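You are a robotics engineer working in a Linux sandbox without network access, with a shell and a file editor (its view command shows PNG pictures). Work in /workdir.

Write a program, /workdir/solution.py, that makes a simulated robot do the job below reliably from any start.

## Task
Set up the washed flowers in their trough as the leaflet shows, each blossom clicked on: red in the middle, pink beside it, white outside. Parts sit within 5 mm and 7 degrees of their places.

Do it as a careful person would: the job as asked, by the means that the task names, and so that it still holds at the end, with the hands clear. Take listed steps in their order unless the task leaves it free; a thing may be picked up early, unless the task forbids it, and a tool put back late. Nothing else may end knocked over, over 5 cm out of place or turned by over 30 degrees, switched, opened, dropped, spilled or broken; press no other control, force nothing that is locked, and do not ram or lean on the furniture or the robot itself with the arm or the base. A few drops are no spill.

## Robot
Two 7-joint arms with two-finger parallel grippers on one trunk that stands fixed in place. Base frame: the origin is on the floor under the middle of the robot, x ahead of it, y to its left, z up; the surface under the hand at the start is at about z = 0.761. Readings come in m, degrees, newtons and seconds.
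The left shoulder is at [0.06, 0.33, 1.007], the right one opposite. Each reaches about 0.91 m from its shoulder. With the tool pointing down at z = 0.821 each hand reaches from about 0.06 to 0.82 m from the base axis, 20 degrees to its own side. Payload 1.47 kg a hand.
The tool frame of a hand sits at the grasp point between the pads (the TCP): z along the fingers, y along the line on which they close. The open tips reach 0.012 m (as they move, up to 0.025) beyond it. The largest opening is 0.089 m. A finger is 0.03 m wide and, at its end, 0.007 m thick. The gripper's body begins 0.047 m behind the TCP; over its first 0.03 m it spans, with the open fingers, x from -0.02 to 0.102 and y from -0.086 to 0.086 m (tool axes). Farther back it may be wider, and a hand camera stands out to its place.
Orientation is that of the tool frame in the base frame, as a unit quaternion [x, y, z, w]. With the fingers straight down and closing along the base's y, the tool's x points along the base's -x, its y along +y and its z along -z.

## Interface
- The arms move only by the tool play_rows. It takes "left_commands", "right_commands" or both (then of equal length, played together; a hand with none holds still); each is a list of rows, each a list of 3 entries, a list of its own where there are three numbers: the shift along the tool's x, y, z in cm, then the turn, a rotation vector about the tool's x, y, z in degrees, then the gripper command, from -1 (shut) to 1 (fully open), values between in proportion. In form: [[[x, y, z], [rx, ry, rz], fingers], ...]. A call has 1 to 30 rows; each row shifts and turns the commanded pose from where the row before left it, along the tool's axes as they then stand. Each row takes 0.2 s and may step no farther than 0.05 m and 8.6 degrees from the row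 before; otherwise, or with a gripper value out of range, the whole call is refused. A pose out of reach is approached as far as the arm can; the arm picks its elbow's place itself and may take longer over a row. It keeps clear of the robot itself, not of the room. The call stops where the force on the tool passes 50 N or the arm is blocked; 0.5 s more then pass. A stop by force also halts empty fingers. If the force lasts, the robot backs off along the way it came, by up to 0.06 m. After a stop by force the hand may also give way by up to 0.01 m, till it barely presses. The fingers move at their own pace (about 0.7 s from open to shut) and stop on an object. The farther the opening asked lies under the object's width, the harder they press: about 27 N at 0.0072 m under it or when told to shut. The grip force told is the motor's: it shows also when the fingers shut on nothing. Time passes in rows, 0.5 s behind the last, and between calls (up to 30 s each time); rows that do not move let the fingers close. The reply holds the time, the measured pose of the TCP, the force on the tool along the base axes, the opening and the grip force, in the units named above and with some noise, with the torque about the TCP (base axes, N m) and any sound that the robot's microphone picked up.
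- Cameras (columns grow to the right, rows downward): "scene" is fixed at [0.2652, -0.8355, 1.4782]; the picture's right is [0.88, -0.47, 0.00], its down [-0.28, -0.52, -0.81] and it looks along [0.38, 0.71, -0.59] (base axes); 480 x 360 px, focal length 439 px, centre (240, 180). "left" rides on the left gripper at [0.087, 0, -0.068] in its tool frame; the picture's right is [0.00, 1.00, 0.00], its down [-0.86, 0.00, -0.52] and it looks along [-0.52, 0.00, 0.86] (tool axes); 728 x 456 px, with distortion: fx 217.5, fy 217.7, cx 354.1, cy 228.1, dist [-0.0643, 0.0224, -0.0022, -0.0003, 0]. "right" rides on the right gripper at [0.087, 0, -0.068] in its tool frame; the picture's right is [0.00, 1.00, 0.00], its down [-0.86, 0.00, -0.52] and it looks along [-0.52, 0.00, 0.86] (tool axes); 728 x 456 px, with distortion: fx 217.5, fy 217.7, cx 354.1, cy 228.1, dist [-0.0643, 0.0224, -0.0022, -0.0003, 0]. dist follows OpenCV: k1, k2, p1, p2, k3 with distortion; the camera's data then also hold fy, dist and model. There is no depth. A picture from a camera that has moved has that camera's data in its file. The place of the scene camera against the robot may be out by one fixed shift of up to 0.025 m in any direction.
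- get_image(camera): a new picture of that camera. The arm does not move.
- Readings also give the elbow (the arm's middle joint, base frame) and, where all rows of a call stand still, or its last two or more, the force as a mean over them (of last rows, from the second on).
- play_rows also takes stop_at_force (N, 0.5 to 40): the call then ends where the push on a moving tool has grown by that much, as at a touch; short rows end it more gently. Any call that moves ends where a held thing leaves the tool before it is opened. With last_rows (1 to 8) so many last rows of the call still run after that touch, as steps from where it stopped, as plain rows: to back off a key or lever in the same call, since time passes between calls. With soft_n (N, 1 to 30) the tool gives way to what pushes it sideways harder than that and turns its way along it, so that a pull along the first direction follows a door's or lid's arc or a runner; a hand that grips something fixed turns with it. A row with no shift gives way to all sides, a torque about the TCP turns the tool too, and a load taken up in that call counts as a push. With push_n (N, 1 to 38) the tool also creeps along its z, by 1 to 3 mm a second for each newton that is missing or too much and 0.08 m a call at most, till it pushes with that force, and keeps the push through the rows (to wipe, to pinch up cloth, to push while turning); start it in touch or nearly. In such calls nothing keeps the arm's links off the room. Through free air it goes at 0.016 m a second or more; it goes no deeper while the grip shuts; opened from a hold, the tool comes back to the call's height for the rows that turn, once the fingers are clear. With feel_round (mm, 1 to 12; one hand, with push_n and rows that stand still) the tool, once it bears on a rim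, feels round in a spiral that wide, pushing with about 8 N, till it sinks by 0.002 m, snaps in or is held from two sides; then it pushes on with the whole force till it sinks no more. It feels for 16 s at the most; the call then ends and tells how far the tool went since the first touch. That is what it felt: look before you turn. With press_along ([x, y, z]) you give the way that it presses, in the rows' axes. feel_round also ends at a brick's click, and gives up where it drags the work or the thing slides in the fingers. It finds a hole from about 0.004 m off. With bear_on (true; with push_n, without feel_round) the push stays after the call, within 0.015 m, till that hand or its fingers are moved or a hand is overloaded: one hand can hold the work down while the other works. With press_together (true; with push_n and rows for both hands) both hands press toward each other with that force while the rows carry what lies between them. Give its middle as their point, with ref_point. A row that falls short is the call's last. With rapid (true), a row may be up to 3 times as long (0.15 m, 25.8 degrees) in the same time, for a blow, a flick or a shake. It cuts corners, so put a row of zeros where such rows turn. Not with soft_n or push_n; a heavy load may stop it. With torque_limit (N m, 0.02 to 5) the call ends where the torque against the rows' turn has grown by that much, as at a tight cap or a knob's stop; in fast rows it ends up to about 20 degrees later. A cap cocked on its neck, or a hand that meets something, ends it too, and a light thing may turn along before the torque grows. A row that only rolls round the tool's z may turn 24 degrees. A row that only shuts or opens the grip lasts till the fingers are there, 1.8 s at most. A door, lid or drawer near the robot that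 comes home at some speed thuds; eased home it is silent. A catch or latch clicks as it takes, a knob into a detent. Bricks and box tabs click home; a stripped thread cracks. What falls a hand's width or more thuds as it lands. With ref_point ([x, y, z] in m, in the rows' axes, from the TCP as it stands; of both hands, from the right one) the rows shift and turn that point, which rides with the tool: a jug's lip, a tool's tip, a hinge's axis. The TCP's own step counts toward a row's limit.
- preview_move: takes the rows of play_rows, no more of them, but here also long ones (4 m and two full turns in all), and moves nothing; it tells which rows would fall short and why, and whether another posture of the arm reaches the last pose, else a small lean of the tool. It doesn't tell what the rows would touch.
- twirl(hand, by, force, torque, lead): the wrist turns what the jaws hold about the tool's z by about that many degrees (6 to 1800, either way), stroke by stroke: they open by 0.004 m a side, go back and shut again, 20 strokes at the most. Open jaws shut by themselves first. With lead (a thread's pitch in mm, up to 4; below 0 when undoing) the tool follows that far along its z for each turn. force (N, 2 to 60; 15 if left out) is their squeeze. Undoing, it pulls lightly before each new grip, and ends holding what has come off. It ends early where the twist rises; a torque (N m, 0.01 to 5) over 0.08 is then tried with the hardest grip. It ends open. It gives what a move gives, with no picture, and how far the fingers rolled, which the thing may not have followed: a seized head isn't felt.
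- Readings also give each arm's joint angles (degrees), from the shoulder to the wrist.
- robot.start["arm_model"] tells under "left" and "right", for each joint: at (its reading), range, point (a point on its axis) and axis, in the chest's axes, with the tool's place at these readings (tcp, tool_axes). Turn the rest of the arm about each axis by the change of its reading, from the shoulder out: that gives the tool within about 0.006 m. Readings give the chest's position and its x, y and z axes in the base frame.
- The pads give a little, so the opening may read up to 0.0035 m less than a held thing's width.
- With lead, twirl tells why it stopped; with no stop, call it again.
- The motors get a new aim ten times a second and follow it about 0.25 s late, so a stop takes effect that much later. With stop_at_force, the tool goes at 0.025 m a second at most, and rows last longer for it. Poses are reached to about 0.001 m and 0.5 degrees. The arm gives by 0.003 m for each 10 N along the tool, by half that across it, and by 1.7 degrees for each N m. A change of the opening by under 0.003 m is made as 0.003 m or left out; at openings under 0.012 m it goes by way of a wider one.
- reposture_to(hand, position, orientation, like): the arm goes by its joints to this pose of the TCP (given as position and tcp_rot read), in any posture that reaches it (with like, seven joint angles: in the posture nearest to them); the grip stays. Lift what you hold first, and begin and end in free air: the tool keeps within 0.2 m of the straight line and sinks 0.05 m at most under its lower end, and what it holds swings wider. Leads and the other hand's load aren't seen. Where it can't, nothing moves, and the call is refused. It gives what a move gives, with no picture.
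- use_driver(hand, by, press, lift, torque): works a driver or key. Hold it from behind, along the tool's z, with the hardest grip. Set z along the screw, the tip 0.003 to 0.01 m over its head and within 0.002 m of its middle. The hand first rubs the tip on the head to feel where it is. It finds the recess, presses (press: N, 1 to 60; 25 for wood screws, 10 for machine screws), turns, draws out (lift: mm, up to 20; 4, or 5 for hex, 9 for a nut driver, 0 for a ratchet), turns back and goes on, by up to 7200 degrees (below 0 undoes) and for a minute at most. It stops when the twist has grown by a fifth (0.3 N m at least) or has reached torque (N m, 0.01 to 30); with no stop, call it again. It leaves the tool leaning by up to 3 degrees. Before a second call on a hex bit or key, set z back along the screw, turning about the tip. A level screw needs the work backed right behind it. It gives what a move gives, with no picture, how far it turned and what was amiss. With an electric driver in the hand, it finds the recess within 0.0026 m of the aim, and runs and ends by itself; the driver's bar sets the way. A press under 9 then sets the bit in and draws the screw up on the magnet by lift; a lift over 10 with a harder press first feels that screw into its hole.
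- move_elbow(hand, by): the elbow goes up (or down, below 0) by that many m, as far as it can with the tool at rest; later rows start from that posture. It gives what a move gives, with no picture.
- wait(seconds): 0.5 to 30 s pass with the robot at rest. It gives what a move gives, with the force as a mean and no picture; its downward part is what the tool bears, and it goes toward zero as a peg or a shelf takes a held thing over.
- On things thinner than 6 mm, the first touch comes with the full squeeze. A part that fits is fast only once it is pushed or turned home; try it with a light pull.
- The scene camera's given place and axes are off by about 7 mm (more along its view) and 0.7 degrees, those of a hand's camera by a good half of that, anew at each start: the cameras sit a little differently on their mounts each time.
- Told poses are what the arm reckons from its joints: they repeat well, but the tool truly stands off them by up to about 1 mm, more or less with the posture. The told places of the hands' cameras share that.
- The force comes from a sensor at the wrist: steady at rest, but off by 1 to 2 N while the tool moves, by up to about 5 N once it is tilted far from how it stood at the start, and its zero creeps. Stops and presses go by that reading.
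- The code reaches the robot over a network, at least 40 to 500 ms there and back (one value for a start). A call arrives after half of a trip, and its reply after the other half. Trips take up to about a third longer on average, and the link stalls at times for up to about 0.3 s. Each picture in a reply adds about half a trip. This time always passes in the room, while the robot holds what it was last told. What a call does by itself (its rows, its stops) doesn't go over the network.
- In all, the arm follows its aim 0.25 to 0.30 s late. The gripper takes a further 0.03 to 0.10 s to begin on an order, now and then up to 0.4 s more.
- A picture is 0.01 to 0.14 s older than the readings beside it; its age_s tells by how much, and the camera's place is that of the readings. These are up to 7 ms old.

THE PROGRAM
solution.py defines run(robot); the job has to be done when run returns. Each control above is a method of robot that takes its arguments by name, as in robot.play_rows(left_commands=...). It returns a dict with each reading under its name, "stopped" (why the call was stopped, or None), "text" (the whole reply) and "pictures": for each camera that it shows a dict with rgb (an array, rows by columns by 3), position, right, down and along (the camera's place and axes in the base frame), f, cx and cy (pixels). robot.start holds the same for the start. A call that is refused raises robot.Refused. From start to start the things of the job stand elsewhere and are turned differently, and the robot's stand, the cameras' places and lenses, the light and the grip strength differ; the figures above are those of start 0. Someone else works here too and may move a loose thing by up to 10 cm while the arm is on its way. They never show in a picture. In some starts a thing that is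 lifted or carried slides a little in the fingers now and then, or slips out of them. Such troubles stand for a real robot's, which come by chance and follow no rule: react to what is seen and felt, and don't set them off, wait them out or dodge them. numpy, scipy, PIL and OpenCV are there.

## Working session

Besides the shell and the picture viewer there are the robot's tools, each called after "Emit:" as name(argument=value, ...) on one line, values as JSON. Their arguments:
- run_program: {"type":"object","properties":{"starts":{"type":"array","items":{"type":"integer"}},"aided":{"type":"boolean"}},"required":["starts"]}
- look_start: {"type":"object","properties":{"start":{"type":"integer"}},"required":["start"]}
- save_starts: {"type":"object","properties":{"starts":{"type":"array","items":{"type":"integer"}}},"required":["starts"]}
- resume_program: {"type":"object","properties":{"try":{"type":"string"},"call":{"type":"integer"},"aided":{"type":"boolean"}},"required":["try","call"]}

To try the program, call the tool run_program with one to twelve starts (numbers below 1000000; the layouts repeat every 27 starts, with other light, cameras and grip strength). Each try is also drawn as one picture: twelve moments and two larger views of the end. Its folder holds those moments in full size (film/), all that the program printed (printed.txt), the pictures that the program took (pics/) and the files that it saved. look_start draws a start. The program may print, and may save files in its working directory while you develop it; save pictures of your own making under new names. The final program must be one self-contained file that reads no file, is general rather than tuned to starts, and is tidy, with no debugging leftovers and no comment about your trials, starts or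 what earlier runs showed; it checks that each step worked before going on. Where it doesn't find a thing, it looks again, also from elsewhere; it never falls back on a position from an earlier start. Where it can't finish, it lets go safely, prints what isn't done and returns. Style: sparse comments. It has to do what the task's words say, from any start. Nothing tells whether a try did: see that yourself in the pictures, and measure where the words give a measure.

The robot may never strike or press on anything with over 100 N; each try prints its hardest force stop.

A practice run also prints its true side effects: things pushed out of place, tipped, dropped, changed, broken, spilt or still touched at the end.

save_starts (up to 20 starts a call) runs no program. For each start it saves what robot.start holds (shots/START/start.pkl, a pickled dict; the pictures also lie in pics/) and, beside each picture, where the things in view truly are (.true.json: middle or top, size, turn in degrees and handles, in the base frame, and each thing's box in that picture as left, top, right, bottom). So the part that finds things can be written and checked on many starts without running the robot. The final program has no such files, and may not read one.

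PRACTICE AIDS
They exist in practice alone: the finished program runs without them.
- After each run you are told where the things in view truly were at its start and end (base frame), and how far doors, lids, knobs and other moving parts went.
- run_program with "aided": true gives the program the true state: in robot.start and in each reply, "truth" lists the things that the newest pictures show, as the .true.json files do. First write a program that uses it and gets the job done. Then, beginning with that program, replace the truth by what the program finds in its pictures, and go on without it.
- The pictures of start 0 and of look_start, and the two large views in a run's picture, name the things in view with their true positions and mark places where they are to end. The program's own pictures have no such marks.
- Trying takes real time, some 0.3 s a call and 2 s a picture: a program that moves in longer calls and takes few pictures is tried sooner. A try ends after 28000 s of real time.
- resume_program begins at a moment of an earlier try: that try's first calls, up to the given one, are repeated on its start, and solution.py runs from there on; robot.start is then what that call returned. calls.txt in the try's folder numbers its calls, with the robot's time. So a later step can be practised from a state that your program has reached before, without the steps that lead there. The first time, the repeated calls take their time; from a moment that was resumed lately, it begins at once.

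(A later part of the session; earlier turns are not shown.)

View /workdir/v/a.png

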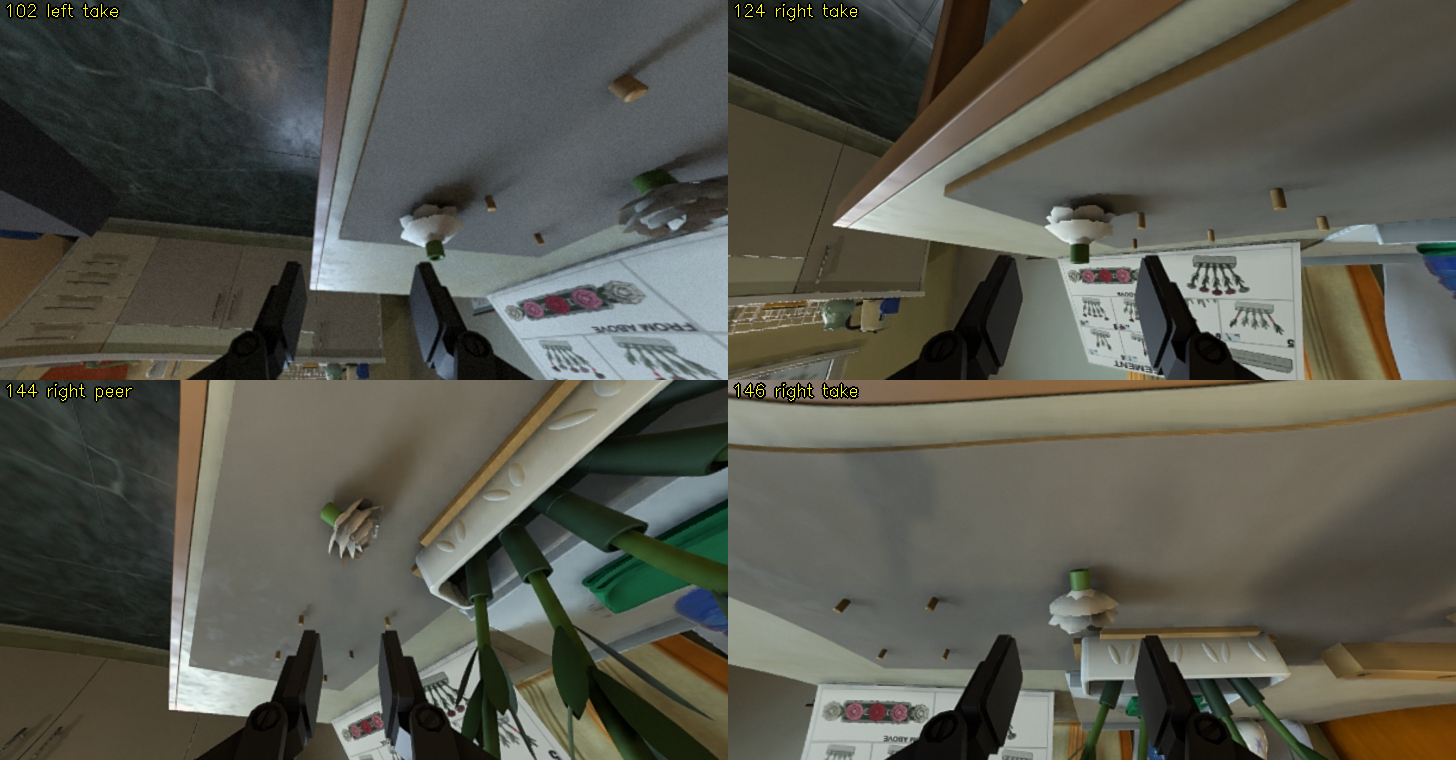

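```bash
cd /workdir && wc -l src/*.py && cat src/10_geometry.py src/20_arm.py
```

```text
  162 src/10_geometry.py
  329 src/20_arm.py
  247 src/30_view.py
   68 src/35_calib.py
  355 src/40_parts.py
  150 src/50_grips.py
  545 src/60_job.py
 1856 total
"""Builds the flower arrangement: holder into the trough, five stems, then five blossoms."""
from contextlib import suppress
from functools import cached_property, partial
from itertools import combinations, groupby, product

import cv2
import numpy as np
from scipy import ndimage
from scipy.optimize import least_squares
from scipy.spatial.distance import cdist
from scipy.spatial.transform import Rotation

MM, FAR = 0.001, 0.2
X, Y, Z = np.eye(3)
DOWN = np.diag([-1.0, 1.0, -1.0])
norm = np.linalg.norm


class Setback(Exception):
    """A step did not work out; it may be tried again."""


# ---------------------------------------------------------------- geometry

def unit(v):
    v = np.asarray(v, float)
    return v / np.maximum(norm(v, axis=-1, keepdims=True), 1e-12)


def across(v, axis):
    return v - np.sum(v * axis, -1, keepdims=True) * axis


def angle(a, b):
    return np.degrees(np.arccos(np.clip(unit(a) @ unit(b), -1, 1)))


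def turn(axis, degrees):
    return Rotation.from_rotvec(np.radians(degrees) * axis).as_matrix()


def pose(rotation=np.eye(3), position=(0, 0, 0)):
    frame = np.eye(4)
    frame[:3, :3], frame[:3, 3] = rotation, position
    return frame


def flat_pose(x, y, z, yaw):
    return pose(turn(Z, yaw), (x, y, z))


def axis_pose(position, axis, towards=X):
    """A frame with its z along the axis and its x as near to `towards` as can be."""
    z = unit(axis)
    x = across(towards, z)
    x = unit(x if norm(x) > 0.05 else across(np.roll(towards, 1), z))
    return pose(np.column_stack([x, np.cross(z, x), z]), position)


def inverse(frame):
    return pose(frame[:3, :3].T, -frame[:3, :3].T @ frame[:3, 3])


def apply(frame, points):
    origin = frame[:3, 3] if frame.ndim == 2 else frame[..., None, :3, 3]
    return np.asarray(points, float) @ np.swapaxes(frame[..., :3, :3], -1, -2) + origin


def shifted(frame, by):
    return pose(frame[:3, :3], frame[:3, 3] + by)


def nudged(frame, steps):
    """Moves a frame along its own axes; a step is three millimetres and three degrees."""
    steps = np.asarray(steps, float)
    moves = np.tile(np.eye(4), (*steps.shape[:-1], 1, 1))
    moves.reshape(-1, 4, 4)[:, :3, :3] = Rotation.from_rotvec(steps.reshape(-1, 6)[:, 3:], degrees=True).as_matrix()
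    moves[..., :3, 3] = steps[..., :3] * MM
    return frame @ moves


def raised(frame, by):
    return shifted(frame, by * frame[:3, 2])


def step_between(a, b):
    change = inverse(a) @ b
    return change[:3, 3], Rotation.from_matrix(change[:3, :3]).as_rotvec(degrees=True)


def balls_along(a, b, radius, count):
    return np.column_stack([np.linspace(a, b, count), np.full(count, radius)])


def moved_balls(frames, balls):
    centres = apply(frames, balls[:, :3])
    return np.concatenate([centres, np.broadcast_to(balls[:, 3:], (*centres.shape[:-1], 1))], -1)


def grown(balls, by):
    return balls + [0, 0, 0, by]


def batches(items, size=4000):
    return (items[first:first + size] for first in range(0, len(items), size))


class Obstacles:
    """Boxes (frame, half sizes) and groups of balls (x, y, z, radius)."""

    def __init__(self, boxes=(), groups=()):
        self.boxes, self.groups = list(boxes), list(groups)

    def around(self, point, radius):
        """Only the obstacles that come within the radius of the point."""
        ball = np.array([(*point, radius)])
        return Obstacles([box for box in self.boxes if Obstacles([box]).gap(ball) < 0],
                         [group for group in self.groups if Obstacles(groups=[group]).gap(ball) < 0])

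    def padded(self, by):
        return Obstacles(self.boxes, [grown(group, by) for group in self.groups])

    def plus(self, *groups):
        return Obstacles(self.boxes, [*self.groups, *groups])

    def gaps(self, balls):
        """How far each of the balls stays from the obstacles, up to FAR."""
        flat = balls.reshape(-1, 4)
        gap = np.full(len(flat), FAR)
        for frame, half in self.boxes:
            outside = np.abs(apply(inverse(frame), flat[:, :3]).T) - half[:, None]
            gap = np.minimum(gap, norm(np.maximum(outside, 0), axis=0) + np.minimum(outside.max(0), 0) - flat[:, 3])
        for group in self.groups:
            middle = group[:, :3].mean(0)
            size = (norm(group[:, :3] - middle, axis=1) + group[:, 3]).max()
            for near in batches(np.flatnonzero(norm(flat[:, :3] - middle, axis=1) - size - flat[:, 3] < gap)):
                gap[near] = np.minimum(gap[near], (cdist(flat[near, :3], group[:, :3]) - group[:, 3]).min(1) - flat[near, 3])
        return gap.reshape(balls.shape[:-1])

    def gap(self, balls):
        return self.gaps(balls).min(-1)

    def ranges(self, eye, rays):
        """How far each ray gets from the eye."""
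        ranges = np.full(len(rays), 9.0)
        for group in self.groups:
            centres = group[:, :3] - eye
            grazing = np.sqrt(np.abs((centres ** 2).sum(1) - group[:, 3] ** 2))
            for batch in batches(np.arange(len(rays))):
                ahead = rays[batch] @ centres.T
                ranges[batch] = np.minimum(ranges[batch], np.where(ahead > grazing, ahead, 9).min(1))
        for frame, half in self.boxes:
            start, way = apply(inverse(frame), eye), frame[:3, :3].T @ rays.T + 1e-12
            middle, spread = -start[:, None] / way, half[:, None] / np.abs(way)
            enter, leave = (middle - spread).max(0), (middle + spread).min(0)
            ranges = np.minimum(ranges, np.where((enter > 0) & (enter < leave), enter, 9))
        return ranges

    def hide(self, eye, points):
        return self.ranges(eye, unit(points - eye)) < norm(points - eye, axis=-1) - 4 * MM


# ---------------------------------------------------------------- arms

FULL_OPENING, SLIM_OPENING = 0.0888, 0.013
LENS = np.array([0.087, 0.0, -0.068])
SIGHT = unit([-0.26, 0, 0.97])
LINK_RADII = [0.115, 0.095] + [0.072] * 7
ROOMY = 0.06  # with less room than this the hand is steered row by row
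ELBOW_DRIFTS = np.outer((-14, 14), (1, 0, -1, 0, 0, 0, 0))


def tip_reach(opening):
    """How far the finger tips stand beyond the TCP; the fingers swing on 55 mm links."""
    return np.sqrt(0.055 ** 2 - (opening / 2 - 0.009) ** 2) - 0.030


def finger_balls(opening):
    half, tip, balls = opening / 2 / MM, tip_reach(opening) / MM, []
    for side in (-1, 1):
        balls += [(x, side * (half + 3.5), tip - back, 3.5) for x in np.linspace(-13, 13, 6) for back in (3, 8)]
        balls += [(x, side * (half + 6.5), tip - back, 6.5) for x in (-10, 0, 10) for back in (15, 25, 36)]
        balls += [(0, side * (half + out), tip - back, 11) for out, back in ((11, 52), (23, 66), (34, 76))]
    return np.array(balls) * MM


BODY_BALLS = MM * np.array(
    [(x, y, -55, 9) for x in (-14, 14) for y in (-42, -21, 0, 21, 42)]
    + [(0, y, -75, 27) for y in (-25, 0, 25)] + [(0, y, -110, 34) for y in (-16, 16)]
    + [(0, 0, z, 46) for z in (-150, -200, -250)] + [(-40, 0, z, 22) for z in (-88, -106)]
    + [(94, y, -79, 19) for y in (-8, 8)] + [(50, 0, -108, 10), (68, 0, -96, 10)], float)


def hand_balls(opening):
    return np.vstack([finger_balls(opening), BODY_BALLS])


def leg(a, b):
    return np.linspace(a, b, int(np.abs(b - a).max() / 3) + 3)


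class Kinematics:
    def __init__(self, start, side):
        model = start["arm_model"][side]
        chest = pose(np.array(start["chest axes"]).T, start["chest position"])
        self.zero, self.range = np.array(model["at"]), np.array(model["range"])
        self.points = apply(chest, model["point"])
        self.axes = unit(np.array(model["axis"]) @ chest[:3, :3].T)
        self.tool = chest @ pose(np.array(model["tool_axes"]).T, model["tcp"])

    def forward(self, joints):
        """Tool frames, joint points and joint axes for rows of joint angles."""
        change = np.radians(np.atleast_2d(joints) - self.zero)
        frames = np.tile(np.eye(4), (len(change), 1, 1))
        points, axes = [], []
        for by, point, axis in zip(change.T, self.points, self.axes):
            points.append(frames[:, :3, :3] @ point + frames[:, :3, 3])
            axes.append(frames[:, :3, :3] @ axis)
            cross, by = np.cross(np.eye(3), axis), by[:, None, None]
            link = np.tile(np.eye(4), (len(change), 1, 1))
            link[:, :3, :3] += np.sin(by) * cross + (1 - np.cos(by)) * (cross @ cross)
            link[:, :3, 3] = point - link[:, :3, :3] @ point
            frames = frames @ link
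        return frames @ self.tool, np.stack(points, 1), np.stack(axes, 1)

    def solve(self, targets, seeds, rounds=30):
        """Joint angles for the targets, and each posture's strain (infinite where it fails)."""
        targets, joints = np.array(targets), np.array(seeds, float)
        for _ in range(rounds):
            frames, points, axes = self.forward(joints)
            twist = Rotation.from_matrix(targets[:, :3, :3] @ frames[:, :3, :3].transpose(0, 2, 1)).as_rotvec()
            error = np.hstack([4 * (targets[:, :3, 3] - frames[:, :3, 3]), twist])
            effect = np.concatenate([4 * np.cross(axes, frames[:, None, :3, 3] - points), axes], 2)
            square = effect.transpose(0, 2, 1) @ effect
            step = np.degrees(effect @ np.linalg.solve(square + 2e-3 * np.eye(6), error[..., None]))[..., 0]
            joints += step / np.maximum(1, np.abs(step).max(1, keepdims=True) / 25)
        middle = self.range.mean(1)
        joints = (joints - middle + 180) % 360 - 180 + middle
        room = np.minimum(joints - self.range[:, 0], self.range[:, 1] - joints).min(1)
        agility = np.sqrt(np.maximum(np.linalg.eigvalsh(square)[:, 0], 0))
        elbow = points[:, 3, 2] - points[:, 0, 2]
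        strain = (np.maximum(0, 25 - room) / 15 + np.maximum(0, 0.25 - agility) * 10
                  + np.maximum(0, 0.2 - elbow) * 6)
        return joints, np.where((norm(error, axis=1) < 2e-3) & (room > 5) & (agility > 0.06), strain, np.inf)

    def postures(self, targets):
        """Solves each target from several elbow and wrist postures; one row for each target."""
        targets = np.array(targets)
        way = targets[:, :3, 3] - 0.25 * targets[:, :3, 2] - self.points[0]
        heading = np.degrees(np.arctan2(way[:, 1], way[:, 0])) * np.sign(self.axes[0, 2])
        arms = [(0, 10, 0), (-50, 35, 50), (50, 30, -50), (60, -30, -60)]
        wrists = [(0, 60, 0), (0, 60, 170), (90, 50, 90), (-90, 50, -90)]
        seeds = np.tile(np.array([(*a, 105, *w) for a in arms for w in wrists], float), (len(targets), 1, 1))
        seeds[..., 0] += heading[:, None]
        joints, strain = self.solve(np.repeat(targets, seeds.shape[1], 0), seeds.reshape(-1, 7))
        strain = strain + np.abs(joints[:, 2]) / 150 + np.where(joints[:, 5] < 8, np.inf, 0)
        return joints.reshape(seeds.shape), strain.reshape(seeds.shape[:2])

    def balls(self, joints, carried):
        """The arm and what its tool frame carries, for rows of joint angles."""
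        frames, points, _ = self.forward(joints)
        links = np.concatenate([np.linspace(points[:, 1], points[:, 3], 4, axis=1),
                                np.linspace(points[:, 3], points[:, 5], 6, axis=1)[:, 1:]], 1)
        return np.concatenate([moved_balls(frames, carried), np.insert(links, 3, LINK_RADII, axis=2)], 1)


class Arm:
    def __init__(self, robot, side, readings):
        self.robot, self.side, self.readings = robot, side, readings
        self.kinematics = Kinematics(robot.start, side)
        self.aim = self.frame
        self.opening = self.width
        self.lens_fix = np.eye(4)
        self.mounts = []
        self.tint = np.ones(3, np.float32)
        self.held = self.grasp = self.other = None
        self.claim = np.zeros((0, 4))
        self.heard = ""

    def reading(self, name):
        return np.array(self.readings[f"{self.side}_{name}"], float)

    @property
    def frame(self):
        return pose(Rotation.from_quat(self.reading("tcp_rot")).as_matrix(), self.reading("position"))

    @property
    def mount(self):
        """The camera's told place in the tool frame."""
        middle = np.median(self.mounts, 0)
        return pose(Rotation.from_matrix(middle[:3, :3]).as_matrix(), middle[:3, 3])

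    @property
    def joints(self):
        return self.reading("joint angles")

    @property
    def width(self):
        return float(self.reading("width"))

    def balls(self, joints=None, opening=None):
        carried = hand_balls(opening or self.width)
        if self.held:
            carried = np.vstack([carried, moved_balls(self.grasp, self.held.shape)])
        return self.kinematics.balls(self.joints if joints is None else joints, carried)

    def space(self):
        """What the other arm has to keep out of."""
        return grown(np.vstack([self.balls()[0], self.claim]), 0.01)

    def hold(self, part, frame):
        self.held, self.grasp = part, inverse(self.aim) @ frame

    @property
    def load(self):
        return self.aim @ self.grasp

    def height_over(self, seat):
        """How far the held part truly stands over the seat."""
        return step_between(seat, self.frame @ self.grasp)[0][2]

    def check_hold(self):
        if self.held and self.width < self.held.widths[0]:
            name, self.held = self.held.name, None
            raise Setback(f"the {name} slipped out of the fingers")

    def call(self, control, **arguments):
        try:
            return control(**arguments)
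        except self.robot.Refused as refusal:
            self.aim = self.frame
            raise Setback(f"the robot refused a call ({refusal})")

    def look(self):
        view = View(self.call(self.robot.get_image, camera=self.side)["pictures"][self.side], self)
        self.mounts.append(view.mount)
        return view

    def play(self, rows, **options):
        reply = self.call(self.robot.play_rows, **{f"{self.side}_commands": rows}, **options)
        self.note(reply, reply["stopped"] or "push_n" in options)

    def note(self, reply, off_course):
        self.readings.update(reply)
        self.heard += str(reply.get("heard", ""))
        if off_course:
            self.aim = self.frame
        self.check_hold()

    def row(self, shift=(0, 0, 0), twist=(0, 0, 0)):
        fingers = float(np.clip(2 * self.opening / FULL_OPENING - 1, -1, 1))
        return [[100 * float(v) for v in shift], [float(v) for v in twist], fingers]

    def grip(self, opening):
        if opening != self.opening:
            self.opening = opening
            self.play([self.row()] * 2)

    def release(self, opening):
        """Takes off any push, opens the fingers and draws back."""
        if norm(step_between(self.frame, self.aim)[0]) > 2 * MM:
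            self.line(self.frame, 4 * MM)
        self.grip(opening)
        self.line(raised(self.aim, -0.05), 0.01)
        self.claim = np.zeros((0, 4))

    def trace(self, frames, **options):
        """Moves the tool through the frames, one a row; False if it is stopped on the way."""
        for batch in batches(frames, 30):
            rows = [self.row(*step_between(a, b)) for a, b in zip([self.aim, *batch], batch)]
            self.aim = batch[-1]
            self.play(rows, **options)
            if self.readings["stopped"]:
                return False
        shift, twist = step_between(self.frame, self.aim)
        short = max(norm(shift) / MM, norm(twist))
        if short > 4 and norm(self.reading("contact_force")) < 5:
            self.aim = self.frame
            if short > 12:
                raise Setback(f"the {self.side} arm fell short")
        return True

    def line(self, target, pace=0.02, **options):
        """Moves straight to the target, by `pace` metres a row."""
        shift, twist = step_between(self.aim, target)
        count = int(max(norm(shift) / pace, norm(twist) / 5)) + 1
        return self.trace(nudged(self.aim, np.linspace(0, [*shift / MM, *twist], count + 1)[1:]), **options)

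    def carry(self, frame, pace, **options):
        """Moves the held part straight to the frame."""
        return self.line(frame @ inverse(self.grasp), pace, **options)

    def feel(self, direction, millimetres, force):
        """Presses along the direction, feeling round for a hole."""
        self.play([self.row()] * 5, push_n=force, feel_round=millimetres, press_along=(direction @ self.aim[:3, :3]).tolist())

    def reachable(self, targets, world, margin=0.012, opening=None):
        """The best clear posture for each target, and its cost."""
        joints, cost = self.kinematics.postures(targets)
        cost = cost + (np.abs(joints - self.joints) @ [1, 1, 1, 1, 1, 1, 0.4]) / 350
        for batch in batches(np.argwhere(np.isfinite(cost)), 200):
            batch = tuple(batch.T)
            cost[batch] += np.where(world.gap(self.balls(joints[batch], opening)) > margin, 0, np.inf)
        best = cost.argmin(1)
        return joints[np.arange(len(best)), best], cost.min(1)

    def gaps(self, joints, world):
        """How far each ball stays from the world and from the other arm, for rows of joint angles."""
        return world.plus(*grown(self.other.balls(), 0.01)).gaps(self.balls(joints))

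    def hand_room(self, joints, world):
        return self.gaps(joints, world)[:, :-len(LINK_RADII)].min(1)

    def route(self, goal, world):
        """Joint-space waypoints from here to the goal, or None."""
        def clear(a, b):
            path = leg(a, b)
            return all((self.gaps(part, world) > wanted).all() for part in (path[len(path) // 8::4], path))

        start, random = self.joints, np.random.default_rng(0)
        wanted = np.minimum(0.018, self.gaps([start, goal], world).min(0) - 0.002)
        if clear(start, goal):
            return [start, goal]
        for shares, spread in product(([0.5], [0.0, 1.0], [0.0, 0.5, 1.0]), (0.08, 0.16)):
            seeds = np.tile([start + share * (goal - start) for share in shares], (16, 1))
            targets = self.kinematics.forward(seeds)[0]
            detours = spread * random.uniform((-1.2, -0.8, 0), (0.3, 0.8, 1.4), (len(seeds), 3))
            targets[:, :3, 3] += detours
            vias = self.kinematics.solve(targets, seeds, 12)[0]
            vias = np.clip(vias, *(self.kinematics.range + [6, -6]).T).reshape(16, -1, 7)
            for index in np.argsort(norm(detours.reshape(16, -1), axis=1)):
                path = [start, *vias[index], goal]
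                if all(clear(a, b) for a, b in zip(path, path[1:])):
                    return path
        return None

    def creep(self, path, world, fix):
        """Steers the tool along a joint-space path, the slower the less room it has."""
        frames = self.kinematics.forward(path)[0]
        sweep = norm(np.diff(self.balls(path)[:, :-len(LINK_RADII), :3], axis=0), axis=2).max(1)
        twist = np.array([norm(step_between(a, b)[1]) for a, b in zip(frames, frames[1:])])
        pace = np.clip(self.hand_room(path[1:], world) / 2, 5 * MM, 0.035)
        rows = np.r_[0, np.cumsum(np.maximum(sweep / pace, twist / 7))]
        marks = np.linspace(0, rows[-1], int(rows[-1]) + 2)
        frames = self.kinematics.forward(np.transpose([np.interp(marks, rows, joint) for joint in path.T]))[0] @ fix
        shift, twist = step_between(frames[0], self.aim)
        return self.trace(nudged(frames, np.linspace([*shift / MM, *twist], 0, len(frames)))[1:])

    def swing(self, path, world, fix):
        """Covers a roomy path by the joints, in pieces that are nearly straight and stay roomy at any elbow place."""
        frames = self.kinematics.forward(np.linspace(self.joints, path[-1], 9))[0] @ fix
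        bulge = frames[:, :3, 3] - np.linspace(frames[0, :3, 3], frames[-1, :3, 3], 9)
        ends = [path[-1], *self.kinematics.solve([frames[-1]] * 2, path[-1] + ELBOW_DRIFTS, 8)[0]]
        if (norm(bulge, axis=1).max() < 0.1 and bulge[:, 2].min() > -0.03
                and all(self.hand_room(leg(self.joints, end), world).min() > 0.8 * ROOMY for end in ends)):
            with suppress(self.robot.Refused):
                return self.reposture(path[-1], frames[-1])
        if len(path) < 12:
            return self.creep(path, world, fix)
        return self.swing(path[:len(path) // 2 + 1], world, fix) and self.swing(path[len(path) // 2:], world, fix)

    def reposture(self, joints, target):
        reply = self.robot.reposture_to(hand=self.side, position=target[:3, 3].tolist(), like=joints.tolist(),
                                        orientation=Rotation.from_matrix(target[:3, :3]).as_quat().tolist())
        self.aim = target
        self.note(reply, reply["stopped"])
        return not reply["stopped"]

    def travel(self, target, joints, world):
        """Goes to the target in the given posture; False if there is no clear way."""
        stops = self.route(joints, world)
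        if not stops:
            return False
        path = np.vstack([leg(a, b) for a, b in zip(stops, stops[1:])])
        fix = inverse(self.kinematics.forward(joints)[0][0]) @ target
        room = self.hand_room(path, world)
        roomy, first = ndimage.binary_opening(np.minimum(room[:-1], room[1:]) > ROOMY, np.ones(8)), 0
        for swinging, steps in groupby(roomy):
            last = first + len(list(steps))
            if not (self.swing if swinging else self.creep)(path[first:last + 1], world, fix):
                raise Setback(f"the {self.side} arm was stopped on its way")
            first = last
        return True


def viewpoint(target, distance, heading, lean):
    """A tool frame that shows the target above the fingers; `lean` tips the tool forward."""
    rotation = turn(Z, heading) @ DOWN @ turn(Y, -lean)
    return pose(rotation, target - rotation @ (LENS + distance * SIGHT))
```

```bash
cd /workdir && sed -n 1,520p src/60_job.py
```

```text
# ---------------------------------------------------------------- the job

def block(x, y, z):
    low, high = MM * np.transpose([x, y, z])
    return pose(position=(low + high) / 2), (high - low) / 2


SURFACE = 0.761
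TROUGH_FLOOR = 6 * MM
STEM_SLIDE = 20 * MM  # a stem that is let go this far above its seat slides home by itself
STEM_SAG = 0.14
FURNITURE = [
    block((-205, 700), (-700, 590), (-90, -8)), block((-185, 65), (-380, 380), (-8, 0)),  # table, board
    block((22, 28), (-93, 93), (0, 45)), block((-28, -22), (-93, 93), (0, 45)),  # trough
    block((-28, 28), (87, 93), (0, 45)), block((-28, 28), (-93, -87), (0, 45)),
    block((27, 34), (-65, 65), (0, 8)), block((-34, -27), (-65, 65), (0, 8)),  # its cleats
    block((-18, 18), (92, 99), (0, 8)), block((-18, 18), (-99, -92), (0, 8)),
    *[(pose(position=centre), half) for centre, half in RACKS],
    *[(pose(position=peg), np.array([3, 3, 5]) * MM) for peg in PEGS],
    block((82, 88), (-122, 153), (-8, 17)), block((82, 420), (147, 153), (-8, 17)),  # tray
    block((82, 420), (-122, -116), (-8, 17)), block((82, 420), (-122, 153), (-8, -4)),
    block((160, 295), (-20, 120), (-8, 22)), block((330, 430), (-100, 0), (-8, 265)),  # cloth, bottle
    (pose(turn(Y, 20), (0.225, -0.36, 0.11)), np.array([0.085, 0.225, 0.15])),  # leaflet
    block((-400, 700), (605, 900), (-700, 1200))]  # wardrobe
DOME = np.array([turn(Z, heading) @ turn(Y, -rise) @ X for rise in range(8, 89, 10)
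                 for heading in np.arange(0, 360, 12 / np.cos(np.radians(rise)))])
# Each is a spot on the bench, the camera's distance, and the tool's heading and lean.
SIGHTS = {"left": [((0, 0, 0.045), 0.2, 5, -8), ((-0.05, 0, 0.02), 0.26, 5, 30), ((-0.12, 0.2, 0), 0.29, 10, -10),
                   ((0.02, 0.2, 0), 0.29, 10, -10), ((-0.05, 0.33, 0), 0.29, 30, 0), ((-0.05, 0.3, 0), 0.29, -100, -5),
                   ((-0.05, 0.1, 0), 0.29, -80, 5)],
          "right": [((0, 0, 0.045), 0.2, -5, -8), ((-0.06, -0.28, 0.02), 0.28, -15, -10),
                    ((-0.08, -0.27, 0.02), 0.26, -70, 45), ((-0.06, -0.27, 0.02), 0.26, -20, 47),
                    ((-0.06, -0.25, 0.02), 0.26, 35, 47), ((-0.07, -0.25, 0.02), 0.27, 85, 47),
                    ((-0.05, -0.1, 0.02), 0.26, 80, 5), ((-0.08, -0.33, 0), 0.29, 140, -5)]}
PLACES = ["middle", "inner left", "inner right", "outer left", "outer right"]
COLOURS = ["red", "pink", "pink", "white", "white"]
TRIES = 7


class Job:
    def __init__(self, robot):
        readings = dict(robot.start)
        self.arms = self.left, self.right = Arm(robot, "left", readings), Arm(robot, "right", readings)
        self.left.other, self.right.other = self.right, self.left
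        self.bench = self.holder = self.origin = None
        self.loose, self.planted, self.crowned, self.decoys = [], {}, {}, []
        self.random = np.random.default_rng(0)
        self.oriented, self.setbacks = False, 0

    def fitted(self):
        return [part for part in (self.holder, *self.planted.values(), *self.crowned.values()) if part]

    def world(self, *without):
        if self.bench is None:
            return Obstacles([block((250, 1400), (-1000, 1000), (0, 900)), block((700, 1400), (-1000, 1000), (0, 1050))])
        return Obstacles([(self.bench @ frame, half) for frame, half in FURNITURE],
                         [part.balls for part in self.loose + self.fitted() if part not in without])

    def whim(self, *shape):
        """Noise that makes a repeated attempt differ from the one that failed."""
        return self.random.uniform(-1, 1, shape) * min(self.setbacks, 2) / 2

    # ------------------------------------------------------------ moving and looking

    def go(self, arm, targets, costs=None):
        """Goes to the handiest of the targets, by default the earliest; False if none can be had."""
        world = self.world()
        joints, strain = arm.reachable(targets, world.plus(arm.other.space()))
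        costs = strain + (0.15 * np.arange(len(targets)) if costs is None else costs)
        return any(arm.travel(targets[i], joints[i], world) for i in np.argsort(costs)[:5] if np.isfinite(costs[i]))

    def park(self, arm):
        side = 1 if arm is self.left else -1
        return self.go(arm, [pose(turn(Z, side * heading) @ DOWN, (0.42, side * 0.4, z))
                             for z in (1.04, 1.12) for heading in (50, 130, -70)])

    def approach(self, arm, reach):
        ends = [reach.joints, arm.kinematics.solve([reach.tool], [reach.joints], 10)[0][0]]
        crowded = Obstacles(groups=arm.other.balls()).gap(arm.balls(ends)).min() < 0.04
        if crowded or not arm.travel(reach.hover, reach.joints, self.world()):
            if not (self.park(arm.other) and arm.travel(reach.hover, reach.joints, self.world())):
                raise Setback(f"the {arm.side} arm has no clear way")
        deepest = shifted(reach.tool, -STEM_SLIDE * Z)
        arm.claim = np.vstack([*arm.balls(ends), *moved_balls(np.array([deepest, raised(deepest, -0.05)]), BODY_BALLS)])

    def hiders(self, arm, *subjects):
        return self.world(*subjects).plus(moved_balls(arm.other.frame, hand_balls(arm.other.width)))

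    def look(self, arm, *subjects):
        view = arm.look()
        view.hiders = self.hiders(arm, *subjects)
        return view

    def overlook(self, arm, spot, distance, heading, lean):
        heading += np.degrees(np.arctan2(self.bench[1, 0], self.bench[0, 0])) + 15 * self.whim()
        spot = apply(self.bench, spot + self.whim(3) * [0.05, 0.05, 0])
        targets = [viewpoint(spot, far * distance, heading + swerve, lean + more)
                   for far, more in ((1, 0), (1, 12), (1.3, 0), (1, 25), (1.3, 20), (1.7, 12)) for swerve in (0, 15, -15)]
        return [arm.look()] if self.go(arm, targets) else []

    def peer(self, arm, spots, axis, rises, earlier, subject):
        """Looks at the spots from close by, from a side about the axis that the earlier views have not had."""
        hiders, target, distance = self.hiders(arm, subject).padded(4 * MM), spots.mean(0), 0.17
        rise = np.degrees(np.arcsin(DOME @ axis))
        costs = ((rise - np.clip(rise, *rises)) / 10) ** 2 + 2 * np.abs(DOME[:, 2] - 0.8) + self.whim(len(DOME))
        costs += [8 * hiders.hide(target + distance * way, spots).mean() for way in DOME]
        for view in earlier:
            way = unit(view.position - target)
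            costs += 3 * np.maximum(0, np.abs(unit(across(DOME, axis)) @ unit(across(way, axis))) - 0.45) + 2 * (DOME @ way > 0.97)
        eye = inverse(axis_pose(LENS, SIGHT))
        for count, batch in enumerate(np.split(np.argsort(costs)[:72], 6)):
            if count == 1 and not arm.other.held:
                self.park(arm.other)
            world = self.world().plus(arm.other.space())
            options = [(costs[i] + 3 * (far - 1), axis_pose(target + far * distance * DOME[i], -DOME[i])
                        @ pose(turn(Z, roll)) @ eye) for i in batch for far in (1, 1.2, 1.45) for roll in range(0, 360, 40)]
            prices, tools = map(np.array, zip(*options))
            order = np.argsort(prices)
            clear = order[world.gap(moved_balls(tools[order], hand_balls(arm.width))) > 0.014][:100]
            if len(clear) and self.go(arm, tools[clear], prices[clear]):
                return self.look(arm, subject)
        raise Setback(f"the {arm.side} camera has no clear view")

    def inspect(self, arm, part, views=()):
        """Measures a part from two sides; False if it is not there."""
        views = list(views)
        while True:
            if len(views) > 1:
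                fit = part.refit(views, len(views) - 1)
                if pinned_down(fit, apart=30 if len(views) < 4 else 8) and (fit.support > 0.6 or len(views) > 2):
                    part.frame = fit.frame
                    return True
                if len(views) > 3 or len(views) > 2 and not fit.views:
                    return False
            views.append(self.peer(arm, apply(part.frame, part.marks), part.frame[:3, 2], part.rises, views, part))

    # ------------------------------------------------------------ surveying

    def tour(self, arm, with_fingers=False):
        self.clear_hand(arm)
        self.clear_hand(arm.other)
        self.park(arm.other)
        arm.grip(SLIM_OPENING)
        views = self.overlook(arm, *SIGHTS[arm.side][0])
        if with_fingers:
            for opening in (FULL_OPENING, 0.02):
                arm.grip(opening)
                views.append(arm.look())
            arm.grip(SLIM_OPENING)
        return views + [view for sight in SIGHTS[arm.side][1:] for view in self.overlook(arm, *sight)]

    def place_bench(self, frame):
        for part in self.fitted():
            part.frame = frame @ inverse(self.bench) @ part.frame
        self.bench = frame

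    def get_bearings(self):
        """Finds the bench from high up, then calibrates both hand cameras on a tour of it."""
        self.park(self.right)
        spot = np.array([0.58, 0.12, SURFACE]) + self.whim(3) * [0.08, 0.15, 0]
        self.go(self.left, [viewpoint(spot, 0.39, heading, lean) for lean in (5, 20) for heading in (5, 20)])
        frame = find_bench(self.left.look(), SURFACE)
        if frame is None:
            raise Setback("the trough was not found")
        self.place_bench(frame)
        tours = {arm: self.tour(arm, with_fingers=True) for arm in self.arms}
        for arm, views in tours.items():
            calibrate(arm, views)
            balance(arm, views, self.bench)
        self.take_stock([view for views in tours.values() for view in views if view.opening < 0.015])

    def survey(self):
        self.take_stock(self.tour(self.left) + self.tour(self.right))

    def spot_trough(self, views):
        close = [view for view in views if norm(view.position - self.bench[:3, 3]) < 0.37]
        hiders = Obstacles(groups=[part.balls for part in self.fitted()])
        fit = Fit(self.bench, trough_outline, close, "light", [6, 6, 8, 0, 0, 2], hiders=hiders)
        self.oriented = pinned_down(fit)
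        if not self.oriented:
            raise Setback("the trough was not seen clearly")
        self.place_bench(fit.frame)

    def rooms(self, views):
        """How far each view sees at each pixel, with the flowers that are in place blotted out."""
        rooms = {}
        for view in views:
            view.hiders = self.world()
            rooms[view] = view.room(0.5)
            for part in (*self.planted.values(), *self.crowned.values()):
                view.blot(rooms[view], grown(part.balls, 2 * MM))
        return rooms

    def take_stock(self, views):
        """Finds the parts that are still loose."""
        self.spot_trough(views)
        self.loose = []
        floor = plan_grid(self.bench, (-0.3, 0.3), (-0.56, 0.58), 0, 4 * MM)
        if not self.holder:
            self.spot_holder(self.rooms(views), floor)
        rooms = self.rooms(views)
        if len(self.planted) < 5:
            self.spot_stems(rooms, floor)
        self.spot_blossoms(rooms, floor)

    def spot_stems(self, rooms, floor):
        cloud = cloud_of("stem_like", rooms, floor, np.r_[-4:50:5, 55:170:12] * MM)
        seats = {slot: self.stem_seat(slot, STEM_SAG) for slot in range(5) if self.holder}
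        for stem in find_stems(rooms, cloud, 5 - len(self.planted)):
            slot = next((slot for slot, seat in seats.items() if same_stem(stem, seat)), None)
            if slot is None:
                self.loose.append(Stem(stem))
            elif slot not in self.planted:
                self.planted[slot] = PlantedStem(PlantedStem(seats[slot]).refit(nearest(rooms, stem)).frame)

    def spot_holder(self, rooms, floor):
        frame = find_holder(rooms, cloud_of("holder_like", rooms, floor, np.arange(4, 120, 6) * MM))
        if frame is not None and self.is_seated(frame):
            self.holder = SeatedHolder(SeatedHolder(self.holder_seat).refit(nearest(rooms, frame)).frame)
        elif frame is not None:
            self.loose.append(Holder(frame))

    def spot_blossoms(self, rooms, floor):
        def trust(entry):
            score, frame = entry
            socket = Fit(frame, socket_outline, nearest(rooms, frame), "green", [3, 3, 3, 5, 5, 0], 6 * MM)
            stems = [part for part in self.loose if part.name == "stem" and off_axis(frame[:3, 3], part.frame, 0, 160) < 0.02]
            decoys = [decoy for decoy in self.decoys if norm(decoy - along(frame, 20)) < 0.025]
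            return score + 0.5 * socket.support - 0.4 * len(stems + decoys)

        wanted, found = [colour for slot, colour in enumerate(COLOURS) if slot not in self.crowned], []
        likely = [entry for entry in find_blossoms(rooms, floor, self.world()) if entry[0] > 0.75]
        for _, frame in sorted(likely, key=trust, reverse=True):
            colour = petal_colour(frame, rooms)
            if colour in wanted and all(norm(along(frame, 20) - along(other.frame, 20)) > 0.032 for other in found):
                wanted.remove(colour)
                found.append(Blossom(frame, colour))
        self.loose += found

    # ------------------------------------------------------------ planning

    def plan_to(self, goals, part, styles, arms, slack):
        """The cheapest way to bring the part to one of the goals, the earlier the better."""
        world, best = self.world(part), Plan()
        for arm in sorted(arms, key=lambda arm: norm(part.frame[:3, 3] - arm.kinematics.points[0])):
            for cost, variants in sorted(styles, key=lambda style: style[0]):
                cost += 1 + self.whim()
                variants = [(extra + abs(self.whim()), grip) for extra, grip in variants]
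                pick = best_reach(arm, part, part.frame, variants, world, slack=slack) if cost + 1 < best.cost else Reach()
                for rank, goal in enumerate(goals):
                    if cost + pick.cost + rank < best.cost:
                        put = best_reach(arm, part, goal, [(0, pick.grip)], world, part.lead)
                        best = cheapest([best, Plan(cost + pick.cost + rank + put.cost, part, arm, pick, put, slack)])
        return best

    def free_places(self, part):
        """For each way that the part can rest, the roomiest place in front of the trough."""
        things = self.world(part)
        things.boxes = things.boxes[2:]
        spots = np.array(list(product((-0.135, -0.11, -0.085), np.arange(-0.3, 0.31, 0.03))))
        places = []
        for rank, rest in enumerate(part.rests):
            frames = np.array([self.bench @ flat_pose(x, y, 0, 0) @ rest for x, y in spots])
            room = things.gap(moved_balls(frames, part.shape))
            costs = 0.3 * rank + 3 * np.abs(frames[:, 1, 3]) - 100 * np.minimum(room, 0.04) + self.whim(len(spots))
            if room[costs.argmin()] > 5 * MM:
                places.append((costs.min(), frames[costs.argmin()]))
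        return [frame for _, frame in sorted(places, key=lambda place: place[0])]

    def plan_aside(self, part, arms, slack):
        plan = self.plan_to(self.free_places(part), part, part.rough_styles, arms, slack)
        plan.aside = True
        return plan

    def choose(self, parts, goal):
        """A plan for one of the parts, or for moving aside a part that is awkward or in the way."""
        covers = {part: [other for other in self.loose if isinstance(other, Stem) and other is not part
                         and part.lies_under(other)] for part in parts}
        free = [part for part in parts if not covers[part]]
        covered = [part for part in parts if covers[part]]
        on_top = [other for other in self.loose if other not in parts and any(other in c for c in covers.values())]
        beside = [other for other in self.loose if other not in parts
                  and Obstacles(groups=[part.balls for part in parts]).gap(other.balls) < 0.03]
        for slack, (fitting, moving) in product((0, 1.5, 5), ((free, free + on_top), (covered, covered + beside))):
            plan = cheapest(self.plan_to([goal], part, part.styles, self.arms, slack) for part in fitting)
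            if not plan.part:
                plan = cheapest(self.plan_aside(part, self.arms, slack) for part in moving)
            if plan.part:
                return plan
        raise Setback(f"the {parts[0].name} cannot be gripped")

    # ------------------------------------------------------------ handling

    def fetch(self, name, goal):
        """Picks up a loose part of that name and holds it over the goal; gives the arm."""
        for _ in range(4):
            if not any(part.name == name for part in self.loose):
                self.survey()
            parts = [part for part in self.loose if part.name == name]
            if not parts:
                raise Setback(f"no {name} was found")
            plan = self.choose(parts, goal)
            part, arm = plan.part, plan.arm
            if Obstacles(groups=arm.other.balls()).gap(part.balls) < 0.15:
                self.park(arm.other)
            arm.grip(min(part.opening, 0.03))
            if not self.inspect(arm, part):
                self.decoys.append(along(part.frame, 20))
                raise Setback(f"the {part.name} is not where it was seen")
            planner = partial(self.plan_aside, part) if plan.aside else partial(self.plan_to, [goal], part, part.styles)
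            plan = planner([arm], plan.slack + 1)
            if plan.part:
                self.take(arm, part, plan.pick)
                self.approach(arm, plan.put)
                if not plan.aside:
                    return arm
                self.set_down(arm, plan.put.tool)
        raise Setback(f"the {name} could not be picked up")

    def take(self, arm, part, pick):
        self.approach(arm, pick)
        arm.grip(part.opening)
        if not part.shown_in(self.look(arm, part)):
            raise Setback(f"the {part.name} is no longer under the hand")
        arm.line(pick.tool, 4 * MM, stop_at_force=7)
        if norm(arm.frame[:3, 3] - pick.tool[:3, 3]) < 5 * MM:
            arm.grip(0)
        if not part.widths[0] < arm.width < part.widths[1]:
            arm.grip(part.opening)
            arm.line(pick.hover, 0.01)
            raise Setback(f"the fingers did not get hold of the {part.name}")
        self.loose.remove(part)
        arm.hold(part, pick.tool @ inverse(pick.grip))
        self.origin = Reach(0, arm.aim, shifted(arm.aim, 0.07 * Z), pick.joints)
        arm.line(self.origin.hover, 0.01)

    def let_go(self, arm):
        part, arm.held = arm.held, None
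        part.frame = arm.frame @ arm.grasp
        arm.release(part.opening)

    def set_down(self, arm, tool):
        arm.line(shifted(tool, -2 * MM * Z), 3 * MM, stop_at_force=4)
        self.loose.append(arm.held)
        self.let_go(arm)

    def recover(self):
        """Puts down whatever is held and lifts the hands clear."""
        for arm in self.arms:
            arm.claim = np.zeros((0, 4))
            for _ in range(2):
                try:
                    self.clear_hand(arm)
                    break
                except Setback as setback:
                    print(f"While clearing the {arm.side} hand, {setback}.")

    def clear_hand(self, arm):
        arm.check_hold()
        if arm.held:
            part, variants = arm.held, [(0, inverse(arm.grasp))]
            puts = (best_reach(arm, part, place, variants, self.world(), part.lead) for place in self.free_places(part))
            put = next((put for put in puts if np.isfinite(put.cost)), self.origin)
            self.approach(arm, put)
            self.set_down(arm, put.tool)
        elif arm.opening == 0:
            arm.release(arm.width + 0.016)

    # ------------------------------------------------------------ fitting

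    def align(self, arm, base, goal, measure, spots, rises, gap):
        """Lines the held part up `gap` over its seat, both as the cameras see them; gives that seat.

        `measure(held frame, base frame, views)` fits the held part and the thing that takes it."""
        subject, base = (base, base.frame) if isinstance(base, Part) else (None, base)
        seat, watchers = inverse(base) @ goal, [] if isinstance(arm.held, Blossom) else [arm]
        for again in range(3):
            views, fits = [self.look(watcher, subject) for watcher in watchers + [arm.other][:again]], ()
            while len(views) < 2 or not pinned_down(*(fits := measure(arm.load, base, views))):
                if len(views) > 4:
                    raise Setback(f"the {arm.held.name} and its seat were not seen clearly")
                views.append(self.peer(arm.other, spots, goal[:3, 2], rises, views, subject))
                arm.check_hold()
            sound = [view for view in fits[0].views if view in fits[1].views]
            held, base = (fit.frame for fit in (fits if sound == views else measure(arm.load, base, sound)))
            arm.hold(arm.held, held)
            shift, twist = step_between(held, raised(base @ seat, gap))
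            if norm(twist) > 25:
                raise Setback(f"the {arm.held.name} has turned in the fingers")
            if not all(arm.carry(raised(base @ seat, height), 4 * MM, stop_at_force=5)
                       for height in (max(gap, gap - shift[2]), gap)):
                arm.carry(raised(arm.load, 0.01), 4 * MM)
            elif norm(shift[:2]) < (2 if watchers else 6) * MM and norm(twist) < 6:
                break
        return base @ seat

    def lower(self, arm, seat, height, force=4):
        """Lowers the held part toward its seat until it touches; gives its height over the seat."""
        arm.carry(raised(seat, height), 1.4 * MM, stop_at_force=force)
        return arm.height_over(seat)

    @property
    def holder_seat(self):
        return raised(self.bench, TROUGH_FLOOR)

    def is_seated(self, holder):
        return norm(holder[:3, 3] - self.holder_seat[:3, 3]) < 5 * MM and angle(holder[:3, 2], Z) < 3

    def stem_seat(self, slot, sag=0.0):
        """A stem's frame at the bottom of its tube; once let go, it leans farther by the share STEM_SAG."""
        return self.holder.frame @ raised(pose(turn(X, -(1 + sag) * TUBE_LEANS[slot]), MOUTHS[slot]), -BORE_DEPTH)

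    def stands_in(self, stem, slot):
        return norm(along(stem, 40, 160) - along(self.stem_seat(slot, STEM_SAG), 40, 160), axis=1).max() < 9 * MM

    def slip_in(self, arm, seat):
        """Dips one end of the holder into the trough, feels for the end wall and lays it flat; False if it catches."""
        end = seat[:3, 1] * np.sign(seat[:3, 1] @ (arm.kinematics.points[0] - seat[:3, 3]))
        entry = axis_pose(seat[:3, 3] + 0.0385 * Z - 5 * MM * end, Z + 0.16 * end, seat[:3, 0])
        arm.carry(raised(entry, 0.022), 2 * MM)
        if self.lower(arm, entry, 0) > 3 * MM:
            return False
        arm.carry(shifted(entry, 8.5 * MM * end), MM, stop_at_force=3)
        arm.carry(shifted(arm.load, -0.02 * Z - 0.5 * MM * end), 1.4 * MM, stop_at_force=10)
        if step_between(arm.load, entry)[0][2] < 0.015:
            return False
        seat = shifted(seat, across(arm.load[:3, 3] - seat[:3, 3], Z))
        return any(self.lower(arm, seat, -MM, force) < 7 * MM for force in (5, 10))

    def seat_holder(self):
        def measure(holder, bench, views):
            fit = Fit(holder, holder_outline, views, "dark", [3, 3, 3, 4, 4, 1.5], 0.06)
            hiders = Obstacles(groups=[moved_balls(fit.frame, HOLDER_BALLS)])
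            return fit, Fit(bench, trough_outline, views, "light", [0.7, 0.7, 0.4, 0, 0, 0.3], 0.045, hiders)

        arm = self.fetch("holder", self.holder_seat)
        goal = raised(arm.load, -Holder.lead)
        spots = apply(self.bench, border(0.051 * Z, RIM, 2 * MM)[::12])
        for aside in (0, 1.3, -1.3, 2.6, -2.6):
            seat = self.align(arm, self.bench, goal, measure, spots, (30, 50), Holder.lead)
            self.park(arm.other)
            if self.slip_in(arm, shifted(seat, aside * MM * self.bench[:3, 0])):
                break
            arm.carry(shifted(arm.load, (seat[2, 3] + Holder.lead - arm.load[2, 3]) * Z), 4 * MM)
            arm.carry(raised(seat, Holder.lead), 4 * MM)
        else:
            raise Setback("the holder does not go into the trough")
        holder = SeatedHolder(self.holder_seat)
        self.loose.append(holder)
        self.let_go(arm)
        if not (self.inspect(arm, holder, [self.look(a, holder) for a in self.arms]) and self.is_seated(holder.frame)):
            raise Setback("the holder does not sit in the trough")
        self.holder = self.loose.pop()

    def plant(self, slot):
        def measure(stem, holder, views):
            return (Fit(stem, partial(foot_outline, top=45), views, "green", [4, 4, 6, 5, 5, 0], 0.035),
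                    Fit(holder, holder_outline, views, "dark", [1.5, 1.5, 1.5, 0.4, 0.4, 0.6], 0.06))

        arm = self.fetch("stem", raised(self.stem_seat(slot), STEM_SLIDE))
        goal = raised(arm.load, -Stem.lead - STEM_SLIDE)
        for _ in range(3):
            seat = self.align(arm, self.holder, goal, measure, along(goal, *range(34, 80, 6)), (10, 30), 0.047)
            height = self.lower(arm, seat, STEM_SLIDE)
            if height > 0.028:
                arm.feel(-seat[:3, 2], 3, 8)
                height = self.lower(arm, seat, STEM_SLIDE)
            if height < 0.028:
                break
            arm.carry(raised(seat, 0.055), 5 * MM)
        else:
            raise Setback("the stem does not go into its tube")
        self.lower(arm, seat, next((h for h in np.arange(0, height, 2 * MM) if self.world().gap(moved_balls(
            raised(seat, h) @ inverse(arm.grasp), hand_balls(Stem.opening))) > 2 * MM), height))
        stem = PlantedStem(self.stem_seat(slot, STEM_SAG))
        self.loose.append(stem)
        self.let_go(arm)
        if not (self.inspect(arm, stem, [self.look(a, stem) for a in self.arms]) and self.stands_in(stem.frame, slot)):
            raise Setback("the stem does not stand in its tube")
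        self.planted[slot] = self.loose.pop()

    def crown(self, slot):
        def measure(blossom, stem, views):
            fit = Fit(blossom, socket_outline, views, "green", [4, 4, 4, 6, 6, 0], 0.01)
            hiders = Obstacles(groups=[moved_balls(fit.frame, BLOSSOM_BALLS)])
            return fit, Fit(stem, pin_outline, views, "green", [2.5, 2.5, 1.5, 0, 0, 0], hiders=hiders)

        stem = self.planted[slot]
        arm = self.fetch(f"{COLOURS[slot]} blossom", raised(stem.frame, STEM_LENGTH - PIN_LENGTH))
        goal, arm.heard = raised(arm.load, -Blossom.lead), ""
        for _ in range(3):
            seat = self.align(arm, stem, goal, measure, along(goal, -6, 2, 10, 18, 26, 34), (-15, 12), 0.018)
            if self.lower(arm, seat, -5 * MM) > 6 * MM:
                arm.feel(-seat[:3, 2], 4, 10)
            for force in (12, 24, 36) if -4 * MM < arm.height_over(seat) < 6 * MM else ():
                if "snap" not in arm.heard:
                    self.lower(arm, seat, (2 - 0.8 * force) * MM, force)
            if "snap" in arm.heard:
                break
            arm.carry(raised(seat, 0.024), 4 * MM)
        else:
            raise Setback("the blossom does not click on")
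        self.crowned[slot] = arm.held
        self.let_go(arm)

    # ------------------------------------------------------------ the whole

    def steps_left(self):
        steps = [("holder in the trough", self.seat_holder)] * (not self.holder)
        steps += [(f"{PLACES[slot]} stem", partial(self.plant, slot)) for slot in range(5) if slot not in self.planted]
        return steps + [(f"{PLACES[slot]} {COLOURS[slot]} blossom", partial(self.crown, slot))
                        for slot in range(5) if slot not in self.crowned]

    def work(self):
        while self.steps_left() and self.setbacks < TRIES:
            try:
                if not self.oriented:
                    self.get_bearings()
                elif self.setbacks:
                    self.survey()
```

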